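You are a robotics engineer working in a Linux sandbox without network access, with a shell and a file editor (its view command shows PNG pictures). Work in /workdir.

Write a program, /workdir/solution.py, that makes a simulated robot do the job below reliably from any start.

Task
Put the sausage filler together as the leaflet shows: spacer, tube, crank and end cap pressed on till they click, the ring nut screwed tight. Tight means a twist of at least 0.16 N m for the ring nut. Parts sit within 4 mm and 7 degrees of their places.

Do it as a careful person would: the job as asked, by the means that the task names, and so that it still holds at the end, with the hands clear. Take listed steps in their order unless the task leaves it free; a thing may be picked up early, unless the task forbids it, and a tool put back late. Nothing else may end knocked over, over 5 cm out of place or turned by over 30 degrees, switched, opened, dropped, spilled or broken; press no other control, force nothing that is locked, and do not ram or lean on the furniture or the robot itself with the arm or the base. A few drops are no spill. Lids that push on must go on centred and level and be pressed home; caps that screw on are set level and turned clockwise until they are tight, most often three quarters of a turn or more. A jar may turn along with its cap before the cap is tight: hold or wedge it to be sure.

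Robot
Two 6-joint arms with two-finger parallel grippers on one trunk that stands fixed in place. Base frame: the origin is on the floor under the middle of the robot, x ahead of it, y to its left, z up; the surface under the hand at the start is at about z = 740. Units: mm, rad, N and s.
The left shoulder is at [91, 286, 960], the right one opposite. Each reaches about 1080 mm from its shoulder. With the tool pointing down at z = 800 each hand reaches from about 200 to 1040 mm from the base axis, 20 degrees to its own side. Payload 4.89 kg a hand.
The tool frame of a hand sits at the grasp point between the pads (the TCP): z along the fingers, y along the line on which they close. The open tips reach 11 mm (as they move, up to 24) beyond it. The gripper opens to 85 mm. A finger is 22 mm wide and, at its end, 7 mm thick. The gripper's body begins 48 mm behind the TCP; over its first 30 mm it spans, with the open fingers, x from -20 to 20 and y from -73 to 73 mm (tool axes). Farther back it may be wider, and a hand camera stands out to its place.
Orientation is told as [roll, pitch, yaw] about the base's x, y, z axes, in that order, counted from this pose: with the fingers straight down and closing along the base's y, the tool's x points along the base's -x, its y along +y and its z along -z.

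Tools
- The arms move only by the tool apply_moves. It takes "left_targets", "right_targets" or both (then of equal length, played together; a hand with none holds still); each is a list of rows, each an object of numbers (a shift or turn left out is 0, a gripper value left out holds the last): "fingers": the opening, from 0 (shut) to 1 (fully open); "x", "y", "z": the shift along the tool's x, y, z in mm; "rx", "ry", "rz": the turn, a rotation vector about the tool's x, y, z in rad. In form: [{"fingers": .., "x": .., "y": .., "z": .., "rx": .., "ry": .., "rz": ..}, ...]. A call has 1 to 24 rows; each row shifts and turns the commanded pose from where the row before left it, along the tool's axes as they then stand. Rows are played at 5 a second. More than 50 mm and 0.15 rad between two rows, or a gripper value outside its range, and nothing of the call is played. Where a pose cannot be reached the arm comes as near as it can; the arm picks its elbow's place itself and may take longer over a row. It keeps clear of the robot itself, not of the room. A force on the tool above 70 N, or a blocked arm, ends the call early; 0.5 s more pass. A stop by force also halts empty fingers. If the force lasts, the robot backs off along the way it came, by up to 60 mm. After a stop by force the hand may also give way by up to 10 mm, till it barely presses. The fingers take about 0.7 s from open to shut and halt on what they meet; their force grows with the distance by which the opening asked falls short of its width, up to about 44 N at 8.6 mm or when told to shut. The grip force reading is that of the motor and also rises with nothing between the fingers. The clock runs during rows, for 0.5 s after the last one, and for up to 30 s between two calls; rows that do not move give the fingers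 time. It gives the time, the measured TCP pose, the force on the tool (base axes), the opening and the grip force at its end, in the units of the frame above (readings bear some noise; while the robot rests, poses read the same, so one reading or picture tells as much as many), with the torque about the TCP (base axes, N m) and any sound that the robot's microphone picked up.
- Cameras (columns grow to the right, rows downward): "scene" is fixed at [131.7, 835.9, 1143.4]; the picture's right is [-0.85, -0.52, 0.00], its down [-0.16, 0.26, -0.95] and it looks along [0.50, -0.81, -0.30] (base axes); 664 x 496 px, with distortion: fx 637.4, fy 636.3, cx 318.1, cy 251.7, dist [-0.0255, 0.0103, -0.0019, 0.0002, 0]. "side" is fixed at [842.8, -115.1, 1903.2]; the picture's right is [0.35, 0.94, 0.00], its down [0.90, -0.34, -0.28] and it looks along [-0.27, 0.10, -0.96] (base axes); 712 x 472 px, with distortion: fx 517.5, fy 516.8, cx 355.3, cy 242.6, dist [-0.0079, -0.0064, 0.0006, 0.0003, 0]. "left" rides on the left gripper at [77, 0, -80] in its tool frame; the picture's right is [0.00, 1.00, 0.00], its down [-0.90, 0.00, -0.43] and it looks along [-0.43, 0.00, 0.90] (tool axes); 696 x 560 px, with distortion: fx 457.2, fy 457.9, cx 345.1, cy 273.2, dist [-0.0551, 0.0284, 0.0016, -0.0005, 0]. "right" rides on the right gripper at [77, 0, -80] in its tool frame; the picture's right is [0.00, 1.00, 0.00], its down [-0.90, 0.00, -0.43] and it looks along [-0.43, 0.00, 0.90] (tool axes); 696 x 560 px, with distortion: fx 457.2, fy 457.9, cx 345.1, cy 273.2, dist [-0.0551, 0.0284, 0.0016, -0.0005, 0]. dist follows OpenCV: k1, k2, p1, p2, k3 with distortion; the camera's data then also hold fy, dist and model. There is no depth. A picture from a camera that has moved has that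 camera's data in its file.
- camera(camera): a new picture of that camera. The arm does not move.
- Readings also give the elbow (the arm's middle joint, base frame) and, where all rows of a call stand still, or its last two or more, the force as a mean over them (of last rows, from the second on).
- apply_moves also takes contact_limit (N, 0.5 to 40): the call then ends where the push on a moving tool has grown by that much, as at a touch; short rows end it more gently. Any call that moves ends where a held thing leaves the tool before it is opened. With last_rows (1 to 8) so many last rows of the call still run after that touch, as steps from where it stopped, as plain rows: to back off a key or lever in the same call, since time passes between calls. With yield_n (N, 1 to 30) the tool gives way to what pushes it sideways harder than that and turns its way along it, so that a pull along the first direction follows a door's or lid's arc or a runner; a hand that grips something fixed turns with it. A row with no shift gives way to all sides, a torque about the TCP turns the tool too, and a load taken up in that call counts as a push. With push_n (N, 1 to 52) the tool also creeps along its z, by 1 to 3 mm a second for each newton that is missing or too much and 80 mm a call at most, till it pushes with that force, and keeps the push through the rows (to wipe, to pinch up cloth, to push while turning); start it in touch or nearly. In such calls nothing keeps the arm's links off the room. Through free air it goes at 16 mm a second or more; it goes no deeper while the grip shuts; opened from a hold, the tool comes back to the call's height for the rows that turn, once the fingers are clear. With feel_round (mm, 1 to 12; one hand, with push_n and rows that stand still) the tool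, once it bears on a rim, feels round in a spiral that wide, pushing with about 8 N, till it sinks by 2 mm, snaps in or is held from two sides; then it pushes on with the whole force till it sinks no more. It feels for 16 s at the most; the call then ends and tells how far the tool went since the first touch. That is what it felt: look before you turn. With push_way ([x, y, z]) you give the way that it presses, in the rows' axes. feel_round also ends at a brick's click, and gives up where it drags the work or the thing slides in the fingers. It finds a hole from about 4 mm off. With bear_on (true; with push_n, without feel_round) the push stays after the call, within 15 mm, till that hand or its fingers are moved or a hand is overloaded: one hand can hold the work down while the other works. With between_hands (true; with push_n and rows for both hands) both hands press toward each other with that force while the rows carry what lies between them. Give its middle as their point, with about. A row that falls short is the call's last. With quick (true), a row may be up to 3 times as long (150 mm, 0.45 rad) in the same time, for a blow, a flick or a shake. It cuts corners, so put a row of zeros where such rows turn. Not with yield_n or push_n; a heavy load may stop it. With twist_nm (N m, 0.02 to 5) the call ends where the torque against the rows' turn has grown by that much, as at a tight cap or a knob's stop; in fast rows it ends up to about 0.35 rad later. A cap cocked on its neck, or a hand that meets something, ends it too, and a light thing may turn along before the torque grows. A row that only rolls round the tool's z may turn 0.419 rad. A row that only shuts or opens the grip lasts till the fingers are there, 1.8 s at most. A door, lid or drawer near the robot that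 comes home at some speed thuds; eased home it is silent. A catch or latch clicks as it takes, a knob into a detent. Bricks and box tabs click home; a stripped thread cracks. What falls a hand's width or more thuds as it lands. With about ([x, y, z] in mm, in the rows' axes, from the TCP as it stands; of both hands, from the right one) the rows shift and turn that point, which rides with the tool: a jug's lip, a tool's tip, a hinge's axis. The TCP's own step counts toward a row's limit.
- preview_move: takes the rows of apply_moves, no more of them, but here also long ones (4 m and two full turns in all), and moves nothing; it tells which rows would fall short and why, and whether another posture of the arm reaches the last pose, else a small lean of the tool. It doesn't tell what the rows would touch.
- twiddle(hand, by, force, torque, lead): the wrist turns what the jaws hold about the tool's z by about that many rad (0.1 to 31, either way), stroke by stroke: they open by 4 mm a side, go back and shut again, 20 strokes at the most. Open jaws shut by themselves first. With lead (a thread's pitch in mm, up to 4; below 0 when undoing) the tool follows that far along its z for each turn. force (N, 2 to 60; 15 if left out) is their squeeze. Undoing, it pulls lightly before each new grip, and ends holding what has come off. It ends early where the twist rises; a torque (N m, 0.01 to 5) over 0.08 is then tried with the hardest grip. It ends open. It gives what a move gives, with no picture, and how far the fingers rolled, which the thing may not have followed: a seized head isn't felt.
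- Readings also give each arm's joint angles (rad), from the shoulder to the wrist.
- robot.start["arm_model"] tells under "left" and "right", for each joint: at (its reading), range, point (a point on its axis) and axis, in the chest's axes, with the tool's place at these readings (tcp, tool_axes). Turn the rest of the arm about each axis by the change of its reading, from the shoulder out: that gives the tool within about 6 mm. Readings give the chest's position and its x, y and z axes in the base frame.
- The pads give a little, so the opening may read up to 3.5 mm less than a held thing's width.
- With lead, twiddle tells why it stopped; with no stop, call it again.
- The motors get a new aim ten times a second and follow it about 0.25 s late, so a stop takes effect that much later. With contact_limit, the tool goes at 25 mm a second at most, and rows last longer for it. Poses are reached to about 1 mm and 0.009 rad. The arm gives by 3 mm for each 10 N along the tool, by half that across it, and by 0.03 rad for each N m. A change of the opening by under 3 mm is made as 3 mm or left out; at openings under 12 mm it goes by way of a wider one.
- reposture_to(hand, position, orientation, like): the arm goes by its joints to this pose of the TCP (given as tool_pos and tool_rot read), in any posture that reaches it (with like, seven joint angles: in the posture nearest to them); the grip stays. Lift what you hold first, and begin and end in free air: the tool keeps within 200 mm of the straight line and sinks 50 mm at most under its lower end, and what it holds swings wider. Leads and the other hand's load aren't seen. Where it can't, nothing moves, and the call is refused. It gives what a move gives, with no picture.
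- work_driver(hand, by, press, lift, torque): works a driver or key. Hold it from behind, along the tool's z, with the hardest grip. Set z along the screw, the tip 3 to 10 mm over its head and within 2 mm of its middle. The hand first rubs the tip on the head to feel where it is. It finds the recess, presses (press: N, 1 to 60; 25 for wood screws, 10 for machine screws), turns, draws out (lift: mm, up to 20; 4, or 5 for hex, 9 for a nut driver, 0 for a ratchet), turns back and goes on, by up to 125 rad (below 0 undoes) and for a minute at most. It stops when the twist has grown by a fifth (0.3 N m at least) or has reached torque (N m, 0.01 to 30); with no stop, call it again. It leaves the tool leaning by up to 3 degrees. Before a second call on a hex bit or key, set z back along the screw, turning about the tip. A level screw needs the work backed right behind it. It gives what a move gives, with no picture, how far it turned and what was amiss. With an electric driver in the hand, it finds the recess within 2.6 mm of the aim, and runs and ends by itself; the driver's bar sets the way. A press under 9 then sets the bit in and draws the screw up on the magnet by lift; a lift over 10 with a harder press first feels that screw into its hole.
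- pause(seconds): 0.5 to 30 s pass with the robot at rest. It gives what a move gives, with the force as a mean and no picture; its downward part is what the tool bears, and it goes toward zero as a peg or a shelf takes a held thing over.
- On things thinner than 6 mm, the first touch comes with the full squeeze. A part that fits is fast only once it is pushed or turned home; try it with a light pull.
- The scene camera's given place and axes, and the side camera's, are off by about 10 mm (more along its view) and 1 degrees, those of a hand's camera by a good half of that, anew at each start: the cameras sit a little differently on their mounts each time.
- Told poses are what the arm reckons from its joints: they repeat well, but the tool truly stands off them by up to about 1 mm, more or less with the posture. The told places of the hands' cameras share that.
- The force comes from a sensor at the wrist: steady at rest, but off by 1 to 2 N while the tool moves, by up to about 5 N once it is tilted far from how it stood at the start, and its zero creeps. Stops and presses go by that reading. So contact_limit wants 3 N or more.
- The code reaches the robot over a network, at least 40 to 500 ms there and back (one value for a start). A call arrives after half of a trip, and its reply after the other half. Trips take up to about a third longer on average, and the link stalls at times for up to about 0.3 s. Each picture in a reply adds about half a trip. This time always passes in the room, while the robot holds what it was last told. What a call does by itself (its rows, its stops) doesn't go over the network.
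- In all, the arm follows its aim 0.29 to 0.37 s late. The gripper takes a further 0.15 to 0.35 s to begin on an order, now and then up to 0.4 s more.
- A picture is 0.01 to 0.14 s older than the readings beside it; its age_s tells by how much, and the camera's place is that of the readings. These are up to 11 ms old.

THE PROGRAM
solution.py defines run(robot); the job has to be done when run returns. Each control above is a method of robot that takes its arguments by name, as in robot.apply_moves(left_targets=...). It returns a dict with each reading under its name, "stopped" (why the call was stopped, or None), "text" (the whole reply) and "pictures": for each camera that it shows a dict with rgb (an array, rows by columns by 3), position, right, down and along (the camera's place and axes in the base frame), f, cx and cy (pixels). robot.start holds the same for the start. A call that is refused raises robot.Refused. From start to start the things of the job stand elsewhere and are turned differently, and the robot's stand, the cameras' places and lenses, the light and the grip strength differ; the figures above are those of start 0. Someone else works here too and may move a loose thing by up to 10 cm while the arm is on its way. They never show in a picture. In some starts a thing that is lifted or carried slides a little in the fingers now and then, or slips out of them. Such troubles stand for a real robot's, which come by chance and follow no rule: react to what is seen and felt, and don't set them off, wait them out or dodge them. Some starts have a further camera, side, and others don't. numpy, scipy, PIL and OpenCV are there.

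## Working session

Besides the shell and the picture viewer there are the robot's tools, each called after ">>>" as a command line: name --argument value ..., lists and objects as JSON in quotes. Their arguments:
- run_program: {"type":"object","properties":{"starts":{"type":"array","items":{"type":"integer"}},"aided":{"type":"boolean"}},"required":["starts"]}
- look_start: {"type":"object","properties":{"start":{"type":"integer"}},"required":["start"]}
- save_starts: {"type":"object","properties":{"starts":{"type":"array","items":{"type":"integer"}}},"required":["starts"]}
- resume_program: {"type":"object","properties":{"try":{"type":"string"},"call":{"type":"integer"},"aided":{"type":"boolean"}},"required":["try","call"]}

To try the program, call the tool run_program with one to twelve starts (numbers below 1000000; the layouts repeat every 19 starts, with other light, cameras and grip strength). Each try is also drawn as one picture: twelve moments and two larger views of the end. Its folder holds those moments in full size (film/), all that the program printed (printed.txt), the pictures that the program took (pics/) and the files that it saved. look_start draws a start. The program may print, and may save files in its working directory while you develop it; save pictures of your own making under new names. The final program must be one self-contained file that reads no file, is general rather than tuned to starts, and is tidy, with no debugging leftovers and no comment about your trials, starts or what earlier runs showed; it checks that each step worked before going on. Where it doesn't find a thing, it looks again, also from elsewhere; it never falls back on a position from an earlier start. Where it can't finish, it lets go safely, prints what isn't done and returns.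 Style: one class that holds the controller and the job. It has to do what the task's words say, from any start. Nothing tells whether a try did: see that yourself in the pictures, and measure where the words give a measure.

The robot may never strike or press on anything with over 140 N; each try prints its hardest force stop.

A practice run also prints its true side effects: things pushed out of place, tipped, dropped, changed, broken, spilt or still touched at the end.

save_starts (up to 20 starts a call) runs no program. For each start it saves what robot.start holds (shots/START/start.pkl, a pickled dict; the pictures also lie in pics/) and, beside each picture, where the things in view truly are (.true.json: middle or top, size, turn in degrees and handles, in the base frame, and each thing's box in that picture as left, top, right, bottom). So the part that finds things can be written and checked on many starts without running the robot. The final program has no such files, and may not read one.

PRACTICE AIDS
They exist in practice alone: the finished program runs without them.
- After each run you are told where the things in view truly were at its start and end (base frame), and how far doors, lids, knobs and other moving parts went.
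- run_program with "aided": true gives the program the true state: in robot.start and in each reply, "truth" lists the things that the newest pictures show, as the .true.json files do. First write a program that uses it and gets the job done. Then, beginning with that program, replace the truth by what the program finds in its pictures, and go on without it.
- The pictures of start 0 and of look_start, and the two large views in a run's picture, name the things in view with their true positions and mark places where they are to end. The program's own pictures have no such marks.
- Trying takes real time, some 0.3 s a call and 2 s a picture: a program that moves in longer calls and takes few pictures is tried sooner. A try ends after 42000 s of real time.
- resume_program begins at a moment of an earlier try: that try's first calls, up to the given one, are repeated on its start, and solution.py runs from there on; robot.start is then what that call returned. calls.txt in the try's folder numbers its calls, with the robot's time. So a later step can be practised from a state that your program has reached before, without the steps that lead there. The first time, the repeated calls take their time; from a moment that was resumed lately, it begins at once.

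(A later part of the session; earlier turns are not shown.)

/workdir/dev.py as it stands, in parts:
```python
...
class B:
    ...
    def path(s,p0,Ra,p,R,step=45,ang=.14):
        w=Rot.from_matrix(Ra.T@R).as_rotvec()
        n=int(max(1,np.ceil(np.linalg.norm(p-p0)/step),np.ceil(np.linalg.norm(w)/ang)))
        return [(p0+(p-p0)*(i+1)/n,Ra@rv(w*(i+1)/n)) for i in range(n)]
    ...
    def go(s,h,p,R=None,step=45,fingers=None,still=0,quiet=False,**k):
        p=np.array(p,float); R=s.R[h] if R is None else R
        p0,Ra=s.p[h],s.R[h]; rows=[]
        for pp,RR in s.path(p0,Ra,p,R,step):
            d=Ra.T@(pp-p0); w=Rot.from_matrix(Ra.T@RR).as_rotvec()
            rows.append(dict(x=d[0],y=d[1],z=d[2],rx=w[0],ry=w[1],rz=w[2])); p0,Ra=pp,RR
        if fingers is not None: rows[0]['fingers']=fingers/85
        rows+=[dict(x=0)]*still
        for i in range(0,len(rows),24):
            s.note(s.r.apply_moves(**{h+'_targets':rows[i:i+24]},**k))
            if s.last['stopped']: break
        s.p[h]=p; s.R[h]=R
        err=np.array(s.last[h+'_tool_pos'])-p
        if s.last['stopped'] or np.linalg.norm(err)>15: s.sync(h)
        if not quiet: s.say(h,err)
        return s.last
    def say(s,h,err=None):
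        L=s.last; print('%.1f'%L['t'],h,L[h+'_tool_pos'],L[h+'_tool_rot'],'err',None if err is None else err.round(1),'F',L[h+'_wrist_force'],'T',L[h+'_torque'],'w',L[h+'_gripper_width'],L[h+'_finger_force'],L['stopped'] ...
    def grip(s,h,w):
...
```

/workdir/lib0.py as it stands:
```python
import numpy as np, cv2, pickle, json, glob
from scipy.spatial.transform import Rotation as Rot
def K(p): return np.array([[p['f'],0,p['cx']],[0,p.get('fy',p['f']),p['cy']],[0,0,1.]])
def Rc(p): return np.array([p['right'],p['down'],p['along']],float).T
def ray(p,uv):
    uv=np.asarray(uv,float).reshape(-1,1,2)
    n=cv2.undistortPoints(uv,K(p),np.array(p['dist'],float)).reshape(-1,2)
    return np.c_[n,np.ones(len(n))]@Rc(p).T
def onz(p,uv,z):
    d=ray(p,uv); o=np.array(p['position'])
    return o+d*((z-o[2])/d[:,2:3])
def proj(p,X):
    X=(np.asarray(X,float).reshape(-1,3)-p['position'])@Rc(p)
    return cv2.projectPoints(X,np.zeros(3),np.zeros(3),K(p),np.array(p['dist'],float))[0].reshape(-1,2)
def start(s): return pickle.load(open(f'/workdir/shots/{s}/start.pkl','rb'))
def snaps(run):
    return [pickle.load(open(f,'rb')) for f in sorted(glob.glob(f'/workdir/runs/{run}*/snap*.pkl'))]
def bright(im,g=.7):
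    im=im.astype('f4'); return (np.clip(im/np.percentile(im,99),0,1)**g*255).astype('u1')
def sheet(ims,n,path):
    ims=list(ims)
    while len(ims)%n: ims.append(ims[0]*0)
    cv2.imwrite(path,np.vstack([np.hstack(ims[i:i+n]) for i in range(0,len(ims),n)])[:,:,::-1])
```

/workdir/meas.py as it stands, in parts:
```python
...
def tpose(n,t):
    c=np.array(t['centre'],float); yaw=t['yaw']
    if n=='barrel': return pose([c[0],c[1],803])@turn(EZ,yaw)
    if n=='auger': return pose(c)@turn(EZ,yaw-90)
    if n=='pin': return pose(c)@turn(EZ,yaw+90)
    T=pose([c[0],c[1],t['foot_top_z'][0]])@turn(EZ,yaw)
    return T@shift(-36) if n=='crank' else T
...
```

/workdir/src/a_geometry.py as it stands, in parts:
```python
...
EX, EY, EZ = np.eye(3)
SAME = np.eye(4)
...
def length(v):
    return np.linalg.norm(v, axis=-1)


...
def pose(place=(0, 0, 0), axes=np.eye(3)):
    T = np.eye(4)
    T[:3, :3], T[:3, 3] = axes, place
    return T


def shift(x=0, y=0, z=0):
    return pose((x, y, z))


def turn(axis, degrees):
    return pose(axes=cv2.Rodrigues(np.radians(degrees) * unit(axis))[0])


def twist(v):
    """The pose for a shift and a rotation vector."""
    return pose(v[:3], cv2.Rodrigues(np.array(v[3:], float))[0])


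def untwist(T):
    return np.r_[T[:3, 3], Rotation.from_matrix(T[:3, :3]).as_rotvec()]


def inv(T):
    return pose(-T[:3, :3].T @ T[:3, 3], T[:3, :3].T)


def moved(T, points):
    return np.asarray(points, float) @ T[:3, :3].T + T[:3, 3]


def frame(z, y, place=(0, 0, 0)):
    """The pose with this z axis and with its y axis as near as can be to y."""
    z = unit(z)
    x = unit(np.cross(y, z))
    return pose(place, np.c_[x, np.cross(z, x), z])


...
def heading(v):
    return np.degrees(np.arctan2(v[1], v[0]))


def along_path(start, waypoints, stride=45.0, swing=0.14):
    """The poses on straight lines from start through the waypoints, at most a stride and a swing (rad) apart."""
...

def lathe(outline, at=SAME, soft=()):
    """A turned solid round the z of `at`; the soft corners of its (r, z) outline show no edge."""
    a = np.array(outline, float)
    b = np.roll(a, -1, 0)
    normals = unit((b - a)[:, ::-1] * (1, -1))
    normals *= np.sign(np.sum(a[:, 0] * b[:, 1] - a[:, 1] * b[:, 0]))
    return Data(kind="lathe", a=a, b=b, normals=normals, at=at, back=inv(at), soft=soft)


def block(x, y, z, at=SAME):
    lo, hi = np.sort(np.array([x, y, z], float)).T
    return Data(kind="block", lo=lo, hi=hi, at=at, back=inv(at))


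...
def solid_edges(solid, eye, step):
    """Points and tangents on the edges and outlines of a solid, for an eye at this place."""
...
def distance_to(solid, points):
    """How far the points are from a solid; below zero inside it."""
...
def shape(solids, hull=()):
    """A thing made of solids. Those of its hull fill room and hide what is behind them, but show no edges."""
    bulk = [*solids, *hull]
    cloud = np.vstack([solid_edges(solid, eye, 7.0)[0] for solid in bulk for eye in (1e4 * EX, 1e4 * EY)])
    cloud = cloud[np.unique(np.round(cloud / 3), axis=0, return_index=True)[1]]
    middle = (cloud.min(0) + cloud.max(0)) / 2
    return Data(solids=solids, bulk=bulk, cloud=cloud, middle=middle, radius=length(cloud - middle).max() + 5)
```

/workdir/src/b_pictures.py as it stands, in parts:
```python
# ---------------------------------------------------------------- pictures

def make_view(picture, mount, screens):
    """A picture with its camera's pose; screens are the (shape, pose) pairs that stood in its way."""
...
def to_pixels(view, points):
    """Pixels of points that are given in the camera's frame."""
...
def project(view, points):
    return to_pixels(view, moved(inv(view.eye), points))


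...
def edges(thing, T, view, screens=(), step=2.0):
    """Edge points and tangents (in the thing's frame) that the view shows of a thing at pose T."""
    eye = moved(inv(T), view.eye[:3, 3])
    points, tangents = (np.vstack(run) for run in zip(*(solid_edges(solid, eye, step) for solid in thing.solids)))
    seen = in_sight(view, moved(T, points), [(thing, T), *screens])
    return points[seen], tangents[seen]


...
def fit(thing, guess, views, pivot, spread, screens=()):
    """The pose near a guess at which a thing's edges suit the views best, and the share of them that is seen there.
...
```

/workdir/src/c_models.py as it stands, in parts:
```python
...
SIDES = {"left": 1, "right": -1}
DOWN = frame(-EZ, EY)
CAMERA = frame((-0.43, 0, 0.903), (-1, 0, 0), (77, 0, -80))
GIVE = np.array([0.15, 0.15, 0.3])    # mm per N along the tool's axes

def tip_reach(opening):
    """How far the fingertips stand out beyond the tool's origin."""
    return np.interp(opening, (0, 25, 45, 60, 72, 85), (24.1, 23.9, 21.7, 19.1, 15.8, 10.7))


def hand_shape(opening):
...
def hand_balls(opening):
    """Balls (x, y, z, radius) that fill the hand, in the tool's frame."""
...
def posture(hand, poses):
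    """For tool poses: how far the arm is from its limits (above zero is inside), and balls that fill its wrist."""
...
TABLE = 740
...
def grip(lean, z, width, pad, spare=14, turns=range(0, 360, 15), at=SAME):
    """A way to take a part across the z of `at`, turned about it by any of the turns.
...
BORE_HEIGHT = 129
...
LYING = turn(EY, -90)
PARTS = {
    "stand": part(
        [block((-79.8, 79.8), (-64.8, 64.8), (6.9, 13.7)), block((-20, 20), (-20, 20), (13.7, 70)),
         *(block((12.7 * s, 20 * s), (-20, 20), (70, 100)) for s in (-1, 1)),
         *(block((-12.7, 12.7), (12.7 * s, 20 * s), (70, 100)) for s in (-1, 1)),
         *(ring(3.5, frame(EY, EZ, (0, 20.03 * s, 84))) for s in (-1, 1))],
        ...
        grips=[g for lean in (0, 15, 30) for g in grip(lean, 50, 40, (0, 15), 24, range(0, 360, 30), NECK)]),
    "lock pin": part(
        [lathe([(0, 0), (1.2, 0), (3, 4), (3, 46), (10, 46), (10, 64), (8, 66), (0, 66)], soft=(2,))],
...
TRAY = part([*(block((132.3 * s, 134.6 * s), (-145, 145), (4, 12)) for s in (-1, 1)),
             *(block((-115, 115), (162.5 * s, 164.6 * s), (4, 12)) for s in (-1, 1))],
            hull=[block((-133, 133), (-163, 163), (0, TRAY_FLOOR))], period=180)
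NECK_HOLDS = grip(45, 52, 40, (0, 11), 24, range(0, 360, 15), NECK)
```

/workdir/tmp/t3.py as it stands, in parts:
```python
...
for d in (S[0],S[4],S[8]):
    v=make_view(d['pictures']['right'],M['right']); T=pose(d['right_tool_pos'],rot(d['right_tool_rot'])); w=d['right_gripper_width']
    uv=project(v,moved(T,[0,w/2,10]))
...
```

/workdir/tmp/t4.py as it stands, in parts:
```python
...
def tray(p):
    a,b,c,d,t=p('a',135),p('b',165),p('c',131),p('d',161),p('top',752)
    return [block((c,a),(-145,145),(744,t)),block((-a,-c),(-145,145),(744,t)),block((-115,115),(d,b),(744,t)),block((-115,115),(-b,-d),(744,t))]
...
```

```bash
cd /workdir/src && cat > d_job.py <<'E'
# ---------------------------------------------------------------- the job

OTHER = {"left": "right", "right": "left"}
STILL = [{}, {}, {}]


class Trouble(Exception):
    """Something went wrong that may be mended by looking and trying again."""


class FillerJob:
    def __init__(self, robot):
        self.robot = robot
        self.reply = robot.start
        self.mounts = dict.fromkeys(SIDES, SAME)    # where each hand camera is, seen from where it is told to be
        self.zero = dict.fromkeys(SIDES, np.zeros(3))
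        self.fixtures = {"table": (shape([block((0, 1600), (-1000, 1000), (-60, 0))]), shift(z=TABLE))}
        self.places = {}                            # the pose of each part that is not in a hand
        self.loads = {}                             # what each hand carries
        self.fitted = []
        self.steadying = None

    # ------------------------------------------------------------ moving

    def tool(self, hand):
        axes = Rotation.from_euler("xyz", self.reply[hand + "_tool_rot"]).as_matrix()
        return pose(self.reply[hand + "_tool_pos"], axes) @ DOWN

    def width(self, hand):
        return self.reply[hand + "_gripper_width"]

    def force(self, hand):
        """The force on a hand since it was last zeroed."""
        return np.array(self.reply.get(hand + "_mean force") or self.reply[hand + "_wrist_force"]) - self.zero[hand]

    def zero_force(self, hand):
        self.zero[hand] = self.zero[hand] + self.force(hand)

    def play(self, rows, **options):
        self.reply = self.robot.apply_moves(**{hand + "_targets": rows[hand] for hand in rows}, **options)
        return self.reply["stopped"]

    def fingers(self, hand, opening):
        self.play({hand: [{"fingers": min(opening / 85, 1.0)}]})

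    def move(self, hand, waypoints, opening=None, stride=45.0, swing=0.14, then=(), **options):
        """Goes through the waypoints in straight lines. Tells whether a limit among the options ended the move."""
        poses = [self.tool(hand), *along_path(self.tool(hand), waypoints, stride, swing)]
        rows = [as_row(untwist(inv(a) @ b)) for a, b in zip(poses, poses[1:])] + list(then)
        if opening is not None:
            rows[0]["fingers"] = min(opening / 85, 1.0)
        for first in range(0, len(rows), 24):
            stopped = self.play({hand: rows[first:first + 24]}, **options)
            if stopped and not options:
                raise Trouble(f"the {hand} arm was stopped ({stopped})")
            if stopped:
                return True
        return False

    def settle(self, hand, goal):
        """Goes to a pose as exactly as the arm can, and takes the force there as zero."""
        for _ in range(3):
            self.move(hand, [goal], stride=25, then=STILL)
            miss = untwist(inv(self.tool(hand)) @ goal)
            if length(miss[:3]) < 0.5 and length(miss[3:]) < 0.006:
                break
        self.zero_force(hand)

    def bear(self, pushes, ahead=0.0):
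        """Shifts the hands' aims by as much as their arms give, so that each pushes with the force asked of it."""
        rows = {}
        for hand, push in pushes.items():
            axes = self.tool(hand)[:3, :3]
            rows[hand] = [as_row(GIVE * ((push + self.force(hand)) @ axes) / 3)] * 3 + STILL
        self.play(rows)

    def relax(self, *hands):
        for _ in range(4):
            if max(length(self.force(hand)) for hand in hands) < 3:
                break
            self.bear(dict.fromkeys(hands, np.zeros(3)))

    # ------------------------------------------------------------ keeping clear

    def things(self, skip=()):
        return [*(item for name, item in self.fixtures.items() if name not in skip),
                *((PARTS[name], T) for name, T in self.places.items() if name not in skip)]

    def balls(self, hand, poses, opening, load=None):
        """Balls that fill the hand, its load and its wrist at each pose, and the arm's margins there."""
        own = hand_balls(opening)
        if load:
            cloud = moved(load.pose, PARTS[load.name].cloud[::3])
            own = np.vstack([own, np.c_[cloud, np.ones(len(cloud))]])
        margins, wrist = posture(hand, poses)
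        return np.concatenate([[np.c_[moved(T, own[:, :3]), own[:, 3]] for T in poses], wrist], 1), margins

    def strain(self, hand, poses, opening, skip=(), load=None, room=1.5, slack=0.0):
        """For each tool pose, how cramped it is for the arm and the hand; infinite where it can't be taken."""
        balls, margins = self.balls(hand, poses, opening, load)
        flat = balls.reshape(-1, 4)
        gaps = np.full(len(flat), 70.0)
        other = OTHER[hand]
        for ball in self.balls(other, [self.tool(other)], self.width(other))[0][0]:
            if ball[3] > 5:
                gaps = np.minimum(gaps, length(flat[:, :3] - ball[:3]) - ball[3] - flat[:, 3] - 3)
        for thing, T in self.things(skip):
            local = moved(inv(T), flat[:, :3])
            near = length(local - thing.middle) - flat[:, 3] < thing.radius + 70
            for solid in thing.bulk:
                gaps[near] = np.minimum(gaps[near], distance_to(solid, local[near]) - flat[near, 3])
        gaps = gaps.reshape(len(poses), -1)
        cost = np.exp(-margins).sum(1) + 0.3 * np.exp(-gaps / (room + 0.2 * balls[..., 3])).sum(1)
        return np.where((margins.min(1) > -0.2 * slack) & (gaps.min(1) > -slack), cost, np.inf)

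    def route(self, hand, goal, opening):
        """The waypoints of the least cramped way to a pose, or None."""
        start, routes = self.tool(hand), []
        for top in np.arange(min(start[2, 3], goal[2, 3]), 1130, 40):
            up, over = (shift(z=max(top - T[2, 3], 0)) @ T for T in (start, goal))
            middle = (up[:3, 3] + over[:3, 3]) / 2
            for via in ([], [shift(*middle) @ DOWN], [shift(min(middle[0], 580), *middle[1:]) @ DOWN]):
                waypoints = [up, *via, over, goal]
                poses = along_path(start, waypoints, 25, 0.2)
                cost = self.strain(hand, poses, opening, load=self.loads.get(hand), room=5, slack=1.5)
                routes.append((np.sum(cost + 0.3), waypoints))
        cost, waypoints = min(routes, key=lambda route: route[0])
        return waypoints if cost < np.inf else None

    def travel(self, hand, goal, opening=None):
        waypoints = self.route(hand, goal, max(self.width(hand), opening or 0))
        if waypoints is None:
            raise Trouble(f"the {hand} hand has no free way")
        self.move(hand, waypoints, opening)

    def park(self, hand):
        self.travel(hand, shift(500, 400 * SIDES[hand], 1020) @ DOWN)

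    # ------------------------------------------------------------ looking

    def look(self, hand):
        picture = self.robot.camera(camera=hand)["pictures"][hand]
        screens = [(hand_shape(self.width(side)), self.tool(side)) for side in SIDES]
        return make_view(picture, self.mounts[hand], screens)

    def look_from(self, hand, point, bearing, dip, distance):
        """Looks at a point along a bearing and so many degrees downward; None if the hand can't get there."""
        eye = shift(*point) @ turn(EZ, bearing) @ turn(EY, dip) @ frame(EX, EZ) @ shift(z=-distance)
        goal = eye @ inv(CAMERA)
        waypoints = self.strain(hand, [goal], 85)[0] < 5 and self.route(hand, goal, 85)
        if not waypoints:
            return None
        self.move(hand, waypoints, 85)
        return self.look(hand)

    def refit(self, name, views, spread):
        """Fits a resting part to the views. Tells what share of its edges was seen."""
        part, guess = PARTS[name], self.places[name]
        T, share = fit(part, guess, views, shift(*moved(guess, part.middle)), spread, self.things([name, "table"]))
        if share > 0.3:
            self.places[name] = T
        return share

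    def calibrate(self, hand):
        """Finds how the hand's camera sits on its mount, from the stand as it is seen from several sides."""
        stand, seen = PARTS["stand"], []
        for bearing, dip, distance in ((0, 60, 270), (60, 50, 260), (100, 70, 240), (0, 85, 230), (-60, 50, 260),
                                       (-100, 70, 240), (25, 42, 300), (-25, 72, 330)):
            guess = self.places["stand"]
            view = len(seen) < 6 and self.look_from(hand, moved(guess, (0, 0, 50)), bearing, dip, distance)
            if not view:
                continue
            T, share = fit(stand, guess, [view], guess @ shift(z=50), (8, 8, 8, 1.5, 1.5, 2.5))
            if share > 0.35:
                points = edges(stand, T, view)[0]
                seen.append((view, points, project(view, moved(T, points))))
        if len(seen) < 3:
            raise Trouble(f"the {hand} camera can't make out the stand")
        level = shift(*guess[:2, 3], TABLE) @ turn(EZ, heading(guess[:, 0]))

        def misses(x):
            rows = [(to_pixels(view, moved(inv(view.told @ twist(x[:6])) @ level @ twist(x[6:]), points))
                     - pixels).ravel() * 2 / np.sqrt(len(points)) for view, points, pixels in seen]
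            return np.concatenate([*rows, x / (6, 6, 6, 0.015, 0.015, 0.015, 30, 30, 0.7, 0.002, 0.002, 0.2)])

        x = least_squares(misses, np.zeros(12), x_scale="jac").x
        self.mounts[hand], self.places["stand"] = twist(x[:6]), level @ twist(x[6:])

    def survey(self, hand):
        views = []
        for x, y in ((520, 420), (770, 420), (650, 300), (770, 170), (520, 170)):
            self.travel(hand, shift(x, y * SIDES[hand], 1090) @ DOWN, 85)
            views.append(self.look(hand))
        return views

    def sight_filler(self, views, base):
        """Fits the stand, or the barrel with what is fast on it, and moves all fitted parts along with it."""
        names = [name for name in self.fitted if name == base or base == "barrel" and PARTS[name].clicks]
        before = self.places[base]
        thing = joined([(PARTS[name], inv(before) @ self.places[name]) for name in names])
        screens = self.things([*names, "table"])
        after, share = fit(thing, before, views, before, (3, 3, 1.5, 0.7, 0.7, 2), screens)
        if share < 0.3:
            raise Trouble(f"the {base} is not where it was")
        for name in self.fitted:
            self.places[name] = after @ inv(before) @ self.places[name]

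    def sight_load(self, hand, view):
        """Finds how the part sits in the fingers, which hide it from the view from then on."""
        load, tool = self.loads[hand], self.tool(hand)
        part = PARTS[load.name]
        pivot = pose(moved(tool @ load.pose, load.grip.point), tool[:3, :3])
        T, share = fit(part, tool @ load.pose, [view], pivot, (2, 0.7, 2, 1, 4, 1))
        if share < 0.3:
            raise Trouble(f"the {load.name} has shifted in the fingers")
        load.pose = inv(tool) @ T
        view.screens.append((part, T))

    # ------------------------------------------------------------ taking and leaving

    def grip_strains(self, hand, T, grips, skip=()):
        costs = np.zeros(len(grips))
        for opening in {g.opening for g in grips}:
            some = [i for i, g in enumerate(grips) if g.opening == opening]
            for back in (0, 20, 70):
                costs[some] += self.strain(hand, [T @ grips[i].tool @ shift(z=-back) for i in some], opening, skip)
        return costs

    def take(self, hand, name, chosen):
        """Looks at a part twice on the way to it, grips it and lifts it."""
        self.travel(hand, self.places[name] @ chosen.tool @ shift(z=-70), 85)
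        views = [self.look(hand)]
        if self.refit(name, views, (4, 4, 2, 4, 4, 4)) < 0.3:
            raise Trouble(f"the {name} is not where it was")
        self.move(hand, [self.places[name] @ chosen.tool @ shift(z=-30)], chosen.opening, then=STILL)
        views.append(self.look(hand))
        if self.refit(name, views, (2, 2, 2, 4, 4, 4)) < 0.3:
            raise Trouble(f"the {name} is not where it was")
        goal = self.places[name] @ chosen.tool
        if self.move(hand, [goal], stride=4, contact_limit=7):
            raise Trouble(f"the fingers met something on their way to the {name}")
        self.settle(hand, goal)
        self.fingers(hand, 0)
        if abs(self.width(hand) - chosen.width) > 4.5:
            raise Trouble(f"the fingers did not close on the {name}")
        self.loads[hand] = Data(name=name, grip=chosen, pose=inv(chosen.tool))
        del self.places[name]
        self.move(hand, [shift(z=12 if name == "stand" else 45) @ self.tool(hand)], stride=12)

    def release(self, hand):
        load = self.loads.pop(hand)
        self.places[load.name] = self.tool(hand) @ load.pose
        self.fingers(hand, load.grip.opening)
        self.move(hand, [self.tool(hand) @ shift(z=-45)], stride=20)

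    def lower(self, hand, T):
        """Sets the load down at a pose on the table or a tray."""
        goal = T @ inv(self.loads[hand].pose)
        self.settle(hand, shift(z=6) @ goal)
        self.move(hand, [shift(z=-4) @ goal], stride=1.5, contact_limit=4)
        self.release(hand)

    def steady(self, hand):
        """Holds the filler by its neck, leaning away from the other hand."""
        if self.steadying == hand:
            return
        barrel = self.places["barrel"]
        holds = [g for g in NECK_HOLDS if g.tool[0, 2] * SIDES[hand] > 0.6]
        costs = self.grip_strains(hand, barrel, holds)
        chosen = holds[np.argmin(costs)]
        self.travel(hand, barrel @ chosen.tool @ shift(z=-80), chosen.opening)
        self.sight_filler([self.look(hand)], "barrel")
        goal = self.places["barrel"] @ chosen.tool
        self.move(hand, [goal @ shift(z=-25)])
        self.settle(hand, goal)
        self.fingers(hand, 0)
        self.steadying = hand
        self.play({hand: STILL})
        self.relax(hand)

    def unsteady(self):
        if self.steadying:
            hand, self.steadying = self.steadying, None
            self.relax(hand)
            self.fingers(hand, 70)
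            self.move(hand, [self.tool(hand) @ shift(z=-80)])

    # ------------------------------------------------------------ the steps

    def seat(self, name):
        if name in ("barrel", "lock pin"):
            return self.places["stand"] @ shift(z=BORE_HEIGHT) @ PARTS[name].seat
        return self.places["barrel"] @ PARTS[name].seat

    def set_stand(self):
        """Turns the stand to face the robot, and brings it where both arms can work at it."""
        trays = np.array([self.fixtures[name][1][:3, 3] for name in ("green tray", "orange tray")])
        y = np.clip(0, trays[1, 1] + 250, trays[0, 1] - 250)
        goal = shift(trays[:, 0].mean() - 85, y, TABLE) @ turn(EZ, -90)
        now, grips = self.places["stand"], PARTS["stand"].grips
        costs = {hand: self.grip_strains(hand, now, grips) + self.grip_strains(hand, goal, grips, ["stand"])
                 for hand in SIDES}
        hand = min(SIDES, key=lambda side: costs[side].min())
        self.park(OTHER[hand])
        self.take(hand, "stand", grips[np.argmin(costs[hand])])
        self.travel(hand, shift(z=12) @ goal @ inv(self.loads[hand].pose))
        self.lower(hand, goal)
        self.fitted.append("stand")

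    def fetch(self, name):
        part = PARTS[name]
        costs = self.grip_strains(part.hand, self.places[name], part.grips)
        if part.period:
            costs += self.grip_strains(part.hand, self.seat(name), part.grips, [name])
        if costs.min() == np.inf:
            raise Trouble(f"there is no way to take the {name}")
        self.take(part.hand, name, part.grips[np.argmin(costs)])

    def gap(self, name, roll=SAME):
        """How far the held part is from its seat."""
        hand = PARTS[name].hand
        return (inv(self.seat(name)) @ self.tool(hand) @ self.loads[hand].pose)[2, 3]

    def offer(self, name, stop=0):
        """Brings the held part in line with its seat, a little short of it. Gives the tool's pose for each gap."""
        part = PARTS[name]
        hand, load = part.hand, self.loads[part.hand]

        def tool_at(gap, roll):
            return self.seat(name) @ turn(EZ, roll) @ shift(z=gap) @ inv(load.pose)

        rolls = (0,) if part.period else range(0, 360, 10)
        costs = sum(self.strain(hand, [tool_at(gap, roll) for roll in rolls], load.grip.width, slack=2)
                    for gap in (stop + 3, part.entry + 30))
        roll = rolls[np.argmin(costs)]
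        ready = tool_at(part.entry + 25, roll)
        self.travel(hand, ready @ shift(-35, 0, -35))
        view = self.look(hand)
        self.sight_load(hand, view)
        self.sight_filler([view], "stand" if name in ("barrel", "lock pin") else "barrel")
        self.move(hand, [tool_at(part.entry + 25, roll)])
        self.settle(hand, tool_at(part.entry + 5, roll))
        return lambda gap: tool_at(gap, roll)
E
cat > b2.txt <<'E'
def joined(items):
    """One shape from several, each at its pose."""
    def placed(solid, T):
        return Data(**{**vars(solid), "at": T @ solid.at, "back": inv(T @ solid.at)})

    return shape([placed(solid, T) for thing, T in items for solid in thing.solids],
                 [placed(solid, T) for thing, T in items for solid in thing.bulk[len(thing.solids):]])


E
cat b2.txt >> a_geometry.py && rm b2.txt
python - <<'E'
s=open('c_models.py').read()
s=s.replace('''def tip_reach(opening):''','''def as_row(step):
    return dict(zip(("x", "y", "z", "rx", "ry", "rz"), map(float, step)))


def tip_reach(opening):''')
s=s.replace('''NECK_HOLDS =''','''RESTS_ON = {
    "lock pin": shape([block((-30, 0), (-14.4, 14.4), (52.4, 60.4)), block((-30, 0), (-7.4, 7.4), (6.3, 14.3))]),
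    "auger": shape([block((-30, 0), (-21.7, 21.7), (z - 4, z + 4)) for z in (56.8, 104.7)]),
    "barrel": shape([block((-25, 25), (-25, 25), (-60, -31))]),
}
NECK_HOLDS =''')
open('c_models.py','w').write(s)
E
cd /workdir && cat > build.sh <<'E'
#!/bin/sh
cd /workdir && cat src/a_geometry.py src/b_pictures.py src/c_models.py src/d_job.py > job.py
E
chmod +x build.sh && ./build.sh && cat > devjob.py <<'E'
"""Dev harness round job.py: logging, truth, debug overlays, state for resume."""
import sys, os, pickle, time, glob
sys.path.insert(0,'/workdir')
import job
from job import *
from lib0 import bright
np.set_printoptions(precision=2,suppress=True,linewidth=170)
NAMES={'filler stand':'stand','filler barrel':'barrel','feed auger':'auger','feed hopper':'hopper','meat pusher':'pusher','star spacer':'spacer','sausage tube':'tube','hand crank':'crank'}
class Wrap:
    def __init__(s,r):
        s.r=r; s.start=r.start; s.Refused=r.Refused; s.n=0; s.truth={}; s.note(r.start); s.loud=False; s.npic=0
    def note(s,r):
        for t in r.get('truth') or []: s.truth[NAMES.get(t['name'],t['name'])]=t
    def __getattr__(s,k):
        def f(**a):
            r=getattr(s.r,k)(**a); s.n+=1; s.note(r)
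            if k=='camera': s.npic+=1
            extra={q:v for q,v in r.items() if not q.startswith(('left','right','chest')) and q not in('t','text','pictures','truth','stopped','taken')}
            if k!='camera' and (s.loud or r['stopped'] or extra):
                for h in SIDES:
                    if h+'_targets' in a or a.get('hand')==h:
                        print('  #%d t%.1f'%(s.n,r['t']),h[0],len(a.get(h+'_targets',())),{q:v for q,v in a.items() if 'targets' not in q and q!='push_way'} or '',r[h+'_tool_pos'],'F',r.get(h+'_mean force',r[h+'_wrist_force']),'T',r[h+'_torque'],'w',r[h+'_gripper_width'],r['stopped'] or '',extra or '')
            return r
        return f
def overlay(v,items,size=420,pad=14):
    uv=[project(v,moved(T,edges(s,T,v,scr,1.5)[0])) for s,T,scr in items]; a=np.vstack(uv)
    if not len(a): return cv2.resize(bright(v.image)[::-1,::-1],(size,size))
    c=(a.max(0)+a.min(0))/2; r=(a.max(0)-a.min(0)).max()/2+pad
    k=size/2/r; A=np.array([[-k,0,size/2+k*c[0]],[0,-k,size/2+k*c[1]]])
    im=cv2.warpAffine(bright(v.image),A,(size,size),flags=cv2.INTER_CUBIC)
    for p in uv[0]@A[:,:2].T+A[:,2]: cv2.circle(im,tuple(np.round(p*16).astype(int)),10,(0,255,255),-1,cv2.LINE_AA,4)
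    return im
_fit=job.fit; NF=[0]
def name_of(thing): return next((n for n,p in PARTS.items() if p is thing),'filler')
def logged_fit(thing,guess,views,pivot,spread,screens=(),**k):
    t0=time.time(); T,share=_fit(thing,guess,views,pivot,spread,screens,**k); n=name_of(thing)
    d=untwist(inv(pivot)@T@inv(guess)@pivot); NF[0]+=1
    print('  fit%03d'%NF[0],n,'share %.2f'%share,'d',d[:3],np.degrees(d[3:]),'mid',moved(T,thing.middle),'%.1fs'%(time.time()-t0))
    if os.path.basename(os.getcwd())!='workdir':
        im=overlay(views[-1],[(thing,T,screens)]); cv2.putText(im,'%d %s %.2f'%(NF[0],n,share),(4,16),0,.55,(255,255,0),2)
        cv2.imwrite('fit%03d.jpg'%NF[0],im[:,:,::-1])
    return T,share
job.fit=logged_fit
def true_pose(n,t):
    c=np.array(t['centre'],float); yaw=t['yaw']
    if n=='barrel': return shift(c[0],c[1],t['foot_top_z'][1]-69.5)@turn(EZ,yaw)
    if n=='auger': return shift(*c)@turn(EZ,yaw-90)@LYING@shift(z=-64)
    if n=='lock pin': return shift(*c)@turn(EZ,yaw+90)@LYING@shift(z=-33)
    T=shift(c[0],c[1],t['foot_top_z'][0])@turn(EZ,yaw)
    return T@shift(-36) if n=='crank' else T
KEYS=('mounts','zero','fixtures','places','loads','fitted','steadying')
class Dev(FillerJob):
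    def __init__(s,robot): super().__init__(Wrap(robot))
    def save(s,tag):
        d={k:getattr(s,k) for k in KEYS}; d['n']=s.robot.n; d['truth']=s.robot.truth
        pickle.dump(d,open('state_%s.pkl'%tag.replace(' ','_'),'wb')); print('== saved',tag,'call',s.robot.n,'t',s.reply['t'])
    def load(s,run,tag):
        d=pickle.load(open(glob.glob('/workdir/runs/%s*/state_%s.pkl'%(run,tag.replace(' ','_')))[0],'rb'))
        for k in KEYS: setattr(s,k,d[k])
        s.robot.n=d['n']; s.robot.truth=d['truth']
        if 'left_tool_pos' not in s.reply: s.reply=s.robot.pause(seconds=.5)
    def stub_trays(s):
        t=s.robot.truth
        for n in('green tray','orange tray'): s.fixtures[n]=(TRAY,shift(*t[n]['centre'][:2],TABLE)@turn(EZ,t[n]['yaw']))
        far=max(t[n]['centre'][0] for n in('green tray','orange tray'))+205
        s.fixtures['leaflet']=(shape([block((0,200),(-600,600),(0,330))]),shift(far,0,TABLE)@turn(EY,30))
    def stub_parts(s):
        for n in PARTS:
            if n!='stand': s.places[n]=true_pose(n,s.robot.truth[n])
        for n in RESTS_ON: s.fixtures[n+' rest']=(RESTS_ON[n],s.places[n])
    def tell(s,*names):
        for n in names: t=s.robot.truth[n]; print('  truth',n,t['centre'],'yaw',t['yaw'],'tilt',t['tilt'],t['foot_top_z'])
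E
cat > solution.py <<'E'
import sys; sys.path.insert(0,'/workdir')
from devjob import *
def run(robot):
    j=Dev(robot)
    j.fixtures['unknown']=(shape([block((300,1200),(-800,800),(0,135))]),shift(z=TABLE))
    views={}
    for h in SIDES:
        j.park(OTHER[h]); views[h]=j.survey(h)
    j.stub_trays(); j.places['stand']=true_pose('stand',j.robot.truth['stand'])@shift(4,-5)
    for h in ('right','left'):
        j.calibrate(h); x=untwist(j.mounts[h]); print(h,x[:3],np.degrees(x[3:]),j.places['stand'][:3,3],heading(j.places['stand'][:,0])); j.tell('stand')
        j.park(h)
    del j.fixtures['unknown']; j.stub_parts()
    j.save('seen')
    j.set_stand(); j.save('stand')
    j.park('left')
    j.robot.loud=True
    j.fetch('barrel'); at=j.offer('barrel'); j.save('offered')
    j.move('right',[at(-3)],stride=2,contact_limit=6); print('gap',j.gap('barrel'))
    j.release('right'); j.fitted.append('barrel'); j.sight_filler([j.look('right')],'barrel'); print(inv(j.places['stand'])@j.places['barrel']); j.tell('barrel','stand')
    j.save('barrel')
E
python -c "
import job,numpy as np,time
from job import *
from lib0 import start
s=start(0)
print(CAMERA)
for h in SIDES:
    T=pose(s[h+'_tool_pos'])@DOWN
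    v=make_view(s['pictures'][h],SAME,[]); print((inv(T)@v.told).round(3)); print(posture(h,[T]))
for n,p in PARTS.items(): print(n,len(p.cloud),len(p.grips),p.radius,[r[2,3].round(1) for r in p.rests])
"
```

```text
[[  0.          -0.90286052  -0.42993358  77.        ]
 [  1.           0.           0.           0.        ]
 [  0.          -0.42993358   0.90286052 -80.        ]
 [  0.           0.           0.           1.        ]]
[[ 1.00e-03 -9.03e-01 -4.30e-01  7.65e+01]
 [ 1.00e+00  1.00e-03 -0.00e+00 -5.00e-01]
 [ 1.00e-03 -4.30e-01  9.03e-01 -7.94e+01]
 [ 0.00e+00  0.00e+00  0.00e+00  1.00e+00]]
(array([[ 8.96062438,  4.16437562,  7.        , 10.80488081]]), array([[[ 483.80915773,  381.10183927, 1300.5       ,   55.        ],
        [ 374.07350797,  345.28163307, 1300.5       ,   55.        ],
        [ 357.06431164,  418.32742172, 1300.5       ,   55.        ],
        [ 340.0551153 ,  491.37321038, 1300.5       ,   55.        ]]]))
[[ 1.00e-03 -9.03e-01 -4.30e-01  7.77e+01]
 [ 1.00e+00  1.00e-03  1.00e-03 -2.00e-01]
 [-0.00e+00 -4.30e-01  9.03e-01 -7.92e+01]
 [ 0.00e+00  0.00e+00  0.00e+00  1.00e+00]]
(array([[ 5.7707933 ,  7.3542067 ,  7.        , 10.73066194]]), array([[[ 551.34352646, -157.72769307, 1345.4       ,   55.        ],
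        [ 437.39495233, -176.18636187, 1345.4       ,   55.        ],
        [ 455.75648696, -248.90399416, 1345.4       ,   55.        ],
        [ 474.11802158, -321.62162645, 1345.4       ,   55.        ]]]))
stand 552 8 115.19605256087897 [np.float64(0.0)]
barrel 328 36 72.4166151627327 [np.float64(57.5)]
lock pin 84 72 38.95585369269929 [np.float64(19.0)]
auger 246 72 69.1248789336886 [np.float64(23.0)]
spacer 142 24 28.87990787251911 [np.float64(0.0)]
tube 152 60 45.496913462633174 [np.float64(0.0), np.float64(24.1)]
ring nut 134 24 36.32491021535417 [np.float64(0.0)]
thrust collar 68 24 19.115594213493104 [np.float64(0.0)]
crank 153 5 61.60388679233962 [np.float64(0.0), np.float64(12.0), np.float64(12.0)]
end cap 44 24 19.212670403551897 [np.float64(0.0)]
hopper 355 96 62.45293726172754 [np.float64(0.0)]
pusher 125 24 50.30521493161687 [np.float64(-5.5)]
```

```bash
cd /workdir && python - <<'E'
s=open('src/a_geometry.py').read()
s=s.replace('''    cloud = np.vstack([solid_edges(solid, eye, 7.0)[0] for solid in bulk for eye in (1e4 * EX, 1e4 * EY)])
''','''    cloud = np.vstack([solid_edges(changed(solid, soft=()), eye, 7.0)[0] for solid in bulk for eye in 1e4 * np.eye(3)])
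''')
s=s.replace('''        return Data(**{**vars(solid), "at": T @ solid.at, "back": inv(T @ solid.at)})''','''        return changed(solid, at=T @ solid.at, back=inv(T @ solid.at))''')
s=s.replace('''def lathe(outline''','''def changed(data, **news):
    return Data(**{**vars(data), **news})


def lathe(outline''')
open('src/a_geometry.py','w').write(s)
E
./build.sh; python -c "
from job import *
from lib0 import snaps
np.set_printoptions(precision=2,suppress=True,linewidth=170)
for d in snaps('004')[::5]:
    h=d['cam']; T=pose(d[h+'_tool_pos'],Rotation.from_euler('xyz',d[h+'_tool_rot']).as_matrix())@DOWN
    v=make_view(d['pictures'][h],SAME,[]); x=untwist(inv(T@CAMERA)@v.told); print(h,x[:3],np.degrees(x[3:]))
print([r[2,3] for r in PARTS['pusher'].rests])
"
```

```text
right [0.3  0.04 0.78] [-0.09  0.04  0.03]
right [-0.57  0.75  0.42] [-0.09 -0.06 -0.03]
right [-0.77 -0.52  0.36] [-0.04 -0.03  0.01]
right [-0.54 -0.58  0.9 ] [ 0.09 -0.11  0.05]
right [-0.28  0.16  1.21] [ 0.01 -0.06 -0.04]
right [ 0.21 -0.    1.34] [-0.07  0.01  0.01]
right [0.47 0.18 0.65] [-0.06 -0.04  0.03]
right [-0.34  0.64  0.68] [-0.06  0.03  0.06]
right [-0.39 -0.45  0.43] [-0.   -0.09 -0.01]
left [ 0.25 -0.59  0.88] [-0.05 -0.02  0.04]
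left [-0.08 -0.35  0.98] [ 0.05 -0.    0.03]
left [ 0.58 -0.08  0.54] [-0.08 -0.05  0.06]
left [ 0.53 -0.71  0.33] [ 0.01 -0.01  0.06]
left [-0.05 -0.69  0.45] [-0.08  0.01  0.06]
left [ 0.05 -0.46  0.39] [-0.02 -0.06  0.01]
[np.float64(0.0)]
```

>>> run_program --starts '[8]' --aided true

```text
start 8: the program ran to its end; ended at 152 s after 84 calls; force stops 0; side effects: none; picture: runs/006_start8/film.png
truly, at the start (base frame, mm): filler stand middle [673.0, -73.0, 790.0], turned -164.0 degrees; filler barrel middle [797.0, -324.0, 807.0], turned -87.0 degrees; lock pin middle [605.0, 164.0, 763.0], turned -93.0 degrees; feed auger middle [805.0, 206.0, 767.0], turned -3.0 degrees; thrust collar middle [572.0, -363.0, 749.0], turned -102.0 degrees; feed hopper middle [796.0, -463.0, 768.0], turned -162.0 degrees; meat pusher middle [686.0, -462.0, 789.0], turned 125.0 degrees; star spacer middle [687.0, 289.0, 752.0], turned -37.0 degrees; sausage tube middle [703.0, 155.0, 782.0], turned -93.0 degrees; ring nut middle [575.0, 291.0, 759.0], turned -175.0 degrees; hand crank middle [683.0, -359.0, 774.0], turned -89.0 degrees; end cap middle [647.0, -562.0, 749.0], turned 48.0 degrees; green tray middle [701.0, 220.0, 754.0], turned -93.0 degrees; orange tray middle [708.0, -382.0, 755.0], turned -89.0 degrees
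truly, at the end (base frame, mm): filler stand middle [620.0, -30.0, 790.0], turned -90.0 degrees; filler barrel middle [620.0, -34.0, 875.0], turned -91.0 degrees; lock pin middle [605.0, 164.0, 763.0], turned -93.0 degrees; feed auger middle [805.0, 206.0, 767.0], turned -3.0 degrees; thrust collar middle [572.0, -363.0, 749.0], turned -102.0 degrees; feed hopper middle [796.0, -463.0, 768.0], turned -162.0 degrees; meat pusher middle [686.0, -462.0, 789.0], turned 125.0 degrees; star spacer middle [687.0, 289.0, 752.0], turned -37.0 degrees; sausage tube middle [703.0, 155.0, 782.0], turned -93.0 degrees; ring nut middle [575.0, 291.0, 759.0], turned -175.0 degrees; hand crank middle [683.0, -359.0, 774.0], turned -89.0 degrees; end cap middle [647.0, -562.0, 749.0], turned 48.0 degrees; green tray middle [701.0, 220.0, 754.0], turned -93.0 degrees; orange tray middle [708.0, -382.0, 755.0], turned -89.0 degrees; sausage filler leaflet middle [1002.0, -181.0, 873.0], turned -90.0 degrees
 d [-0.08 -0.71 -0.12] [ 0.24 -0.11 -1.2 ] mid [ 796.92 -324.71  807.88] 0.2s
  #68 t124.8 r 4  [797.2, -329.3, 889.1] F [0.2, -0.21, 0.36] T [0.0, -0.06, 0.02] w 64.3  
  fit016 barrel share 0.81 d [-0.04 -0.04  0.15] [ 0.04 -0.04 -0.02] mid [ 796.88 -324.75  808.03] 0.2s
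  #70 t128.1 r 8 {'contact_limit': 7} [796.2, -329.3, 858.4] F [0.0, -0.3, 0.8] T [0.07, -0.04, 0.03] w 64.3  
  #71 t129.8 r 4  [797.2, -328.8, 858.7] F [-0.28, -0.03, 0.65] T [-0.01, -0.08, 0.0] w 64.3  
  #72 t131.7 r 4  [797.2, -328.9, 858.7] F [-0.12, 0.09, 0.42] T [-0.01, 0.0, 0.01] w 64.3  
  #73 t134.1 r 1  [797.2, -328.9, 858.8] F [-0.24, -0.2, 0.61] T [0.02, -0.04, 0.01] w 40.0  
  #74 t135.8 r 4  [796.7, -329.1, 904.1] F [-0.2, -0.5, -4.0] T [0.08, -0.07, 0.0] w 40.0  
  #75 t138.9 r 10  [656.7, -33.5, 1015.6] F [-0.1, -1.0, -3.0] T [0.14, -0.05, 0.0] w 40.0  
  fit017 barrel share 0.69 d [-0.15 -1.03  0.13] [-0.27 -0.1   0.6 ] mid [656.45 -30.32 964.74] 0.1s
  fit018 filler share 0.85 d [ 0.57  0.74 -1.72] [0.26 0.26 0.18] mid [620.48 -31.19 788.93] 0.1s
  #77 t141.1 r 2  [620.3, -35.6, 978.3] F [0.3, -0.2, -2.1] T [0.05, 0.01, 0.03] w 40.0  
  #78 t142.8 r 4  [620.6, -34.4, 958.3] F [0.09, -0.77, -2.98] T [0.15, -0.07, 0.02] w 40.0  
  #79 t144.5 r 4  [620.8, -35.5, 958.3] F [0.47, -0.36, -3.34] T [0.05, 0.05, 0.02] w 40.0  
  #80 t146.2 r 4  [620.5, -34.5, 958.2] F [0.52, -1.18, -3.26] T [0.18, 0.04, 0.02] w 40.0  
== saved offered call 80 t 146.2
  #81 t148.3 r 18 {'contact_limit': 6} [620.4, -35.2, 952.0] F [-1.0, -2.5, -1.8] T [-0.02, -0.13, 0.01] w 40.0 stopped in row 7 (right hand): the force on the tool changed by as much as was asked; the commanded pose now lies on the row's line, as far along as the tool got {'stopped in row 7 (right hand)': "the force on the tool changed by as much as was asked; the commanded pose now lies on the row's line, as far along as the tool got"}
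gap 26.68776553038891
  #82 t149.8 r 1  [620.2, -34.7, 952.3] F [-0.36, -0.57, -0.13] T [0.09, -0.04, 0.0] w 64.3  
  #83 t151.3 r 3  [620.0, -34.5, 996.7] F [-0.4, -0.4, 0.5] T [0.08, -0.06, -0.01] w 64.3  
  fit019 filler share 0.34 d [-2.15 -7.75 -1.49] [ 0.23 -0.19 -0.57] mid [612.83 -30.41 899.59] 0.2s
[[  1.    -0.    -0.01   0.89]
 [  0.     1.    -0.     0.19]
 [  0.01   0.     1.   155.69]
 [  0.     0.     0.     1.  ]]
  truth barrel [620.0, -34.0, 875.0] yaw -91.0 tilt 90 [811.0, 938.0]
  truth stand [620.0, -30.0, 790.0] yaw -90.0 tilt 0 [740.0, 840.0]
== saved barrel call 84 t 151.3
```

```bash
cd /workdir && cat > fits.py <<'E'
import sys,glob,cv2,numpy as np
run=glob.glob('/workdir/runs/%s*'%sys.argv[1])[0]
fs=sorted(glob.glob(run+'/fit*.jpg'))
if len(sys.argv)>2:
    sel=[]
    for a in sys.argv[2:]:
        if '-' in a: p,q=a.split('-'); sel+=list(range(int(p),int(q)+1))
        else: sel.append(int(a))
    fs=[f for f in fs if int(f[-7:-4]) in sel]
ims=[cv2.imread(f) for f in fs]; n=min(len(ims),4 if len(ims)<=12 else 5)
while len(ims)%n: ims.append(ims[0]*0)
cv2.imwrite('/workdir/tmp/a.png',np.vstack([np.hstack(ims[i:i+n]) for i in range(0,len(ims),n)]))
E
python fits.py 006 1 2 4 5 13-19; head -c 3500 runs/006_start8/printed.txt; ls runs/006_start8/pics | tail -5
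```

```text
  fit001 stand share 0.73 d [-11.08   4.34  -0.14] [-0.55  0.28  0.15] mid [679.63 -70.41 789.86] 0.2s
  fit002 stand share 0.73 d [-6.64 -0.73  1.56] [-0.28 -0.31  0.19] mid [673.96 -66.76 791.56] 0.2s
  fit003 stand share 0.74 d [-2.08 -1.14 -1.07] [ 0.77 -0.28  0.17] mid [669.46 -67.63 788.93] 0.2s
  fit004 stand share 0.87 d [-10.75   4.22  -2.92] [-0.51  0.04 -0.1 ] mid [679.27 -70.39 787.08] 0.2s
  fit005 stand share 0.80 d [-8.47 10.49  1.17] [0.03 0.68 0.34] mid [678.81 -77.04 791.17] 0.2s
  fit006 stand share 0.81 d [-3.95 12.08 -0.8 ] [0.29 0.42 0.03] mid [674.9  -79.82 789.2 ] 0.2s
right [-1.66 -6.3  -2.91] [-0.17 -0.26 -0.48] [673.4  -73.2  739.85] -163.5626849252328
  truth stand [673.0, -73.0, 790.0] yaw -164.0 tilt 0 [740.0, 840.0]
  fit007 stand share 0.74 d [-4.66 -2.93  6.24] [-0.07  0.19 -0.17] mid [676.97 -69.03 796.09] 0.2s
  fit008 stand share 0.62 d [-0.47 -7.29  4.8 ] [-0.02  0.19 -1.  ] mid [671.72 -66.04 794.65] 0.2s
  fit009 stand share 0.74 d [ 4.61 -5.19  6.79] [ 0.09 -0.31 -0.38] mid [667.44 -69.49 796.63] 0.2s
  fit010 stand share 0.82 d [-6.5  -2.27  6.08] [-0.05  0.06 -0.39] mid [678.93 -69.14 795.93] 0.2s
  fit011 stand share 0.66 d [-4.77  5.11  5.33] [ 0.81  0.27 -0.43] mid [679.36 -76.72 795.19] 0.2s
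  fit012 stand share 0.64 d [-0.53  8.54  3.12] [ 0.89  0.78 -0.6 ] mid [676.26 -81.21 792.98] 0.2s
left [-3.39 -6.1   1.18] [ 0.19 -0.29 -0.04] [672.66 -73.96 740.93] -164.12904497066836
  truth stand [673.0, -73.0, 790.0] yaw -164.0 tilt 0 [740.0, 840.0]
== saved seen call 48 t 86.6
  fit013 stand share 0.82 d [ 0.71  0.55 -1.12] [0.33 0.01 0.57] mid [673.31 -73.27 789.81] 0.2s
  fit014 stand share 0.81 d [-0.08 -0.11  0.26] [0.03 0.   0.02] mid [673.23 -73.38 790.07] 0.3s
  #62 t113.8 r 7 {'contact_limit': 4} [620.1, -30.4, 822.9] F [-0.1, -0.4, -23.0] T [-0.02, -0.12, 0.0] w 40.0 stopped in row 7 (right hand): the force on the tool changed by as much as was asked; the commanded pose now lies on the row's line, as far along as the tool got {'stopped in row 7 (right hand)': "the force on the tool changed by as much as was asked; the commanded pose now lies on the row's line, as far along as the tool got"}
== saved stand call 64 t 117.1
  #66 t122.5 r 13  [797.6, -327.3, 929.7] F [0.6, -0.2, 0.4] T [0.02, 0.06, 0.0] w 85.1  
  fit015 barrel share 0.84 d [-0.08 -0.71 -0.12] [ 0.24 -0.11 -1.2 ] mid [ 796.92 -324.71  807.88] 0.2s
  #68 t124.8 r 4  [797.2, -329.3, 889.1] F [0.2, -0.21, 0.36] T [0.0, -0.06, 0.02] w 64.3  
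  fit016 barrel share 0.81 d [-0.04 -0.04  0.15] [ 0.04 -0.04 -0.02] mid [ 796.88 -324.75  808.03] 0.2s
  #70 t128.1 r 8 {'contact_limit': 7} [796.2, -329.3, 858.4] F [0.0, -0.3, 0.8] T [0.07, -0.04, 0.03] w 64.3  
  #71 t129.8 r 4  [797.2, -328.8, 858.7] F [-0.28, -0.03, 0.65] T [-0.01, -0.08, 0.0] w 64.3  
  #72 t131.7 r 4  [797.2, -328.9, 858.7] F [-0.12, 0.09, 0.42] T [-0.01, 0.0, 0.01] w 64.3  
  #73 t134.1 r 1  [797.2, -328.9, 858.8] F [-0.24, -0.2, 0.61] T [0.02, -0.04, 0.01] w 40.0  
  #74 t135.8 r 4  [796.7, -329.1, 904.1] F [-0.2, -0.5, -4.0] T [0.08, -0.07, 0.0] w 40.0  
  #75 t138.9 r 10  [656.7, -33.5, 1015.6] F [-0.1, -1.0, -3.0] T [0.14, -0.05, 0.0] w 40.0  
  fit017 barrel share 0.69 d [-0.15 -1.03  0.13] [-0.27 -0.1   0.6 ] mid [656.45 -30.32 964.74] 0.1s
  fit018 filler share 0.85 d [ 0.57  0.74 -1.72] [0.26 0.26 0.18] mid [620.48 -31.19 788.93] 0.1s
  #77 t141.1 r 2  [620.3, -35.6, 978.3] F [0.3, -0.2, -2.1] T [0.05, 0.01, 0.03] w 40.0  
  #78 t142.8 r 4  [620.6, -34.4, 9088_right.png
097_right.json
097_right.png
106_right.json
106_right.png
```

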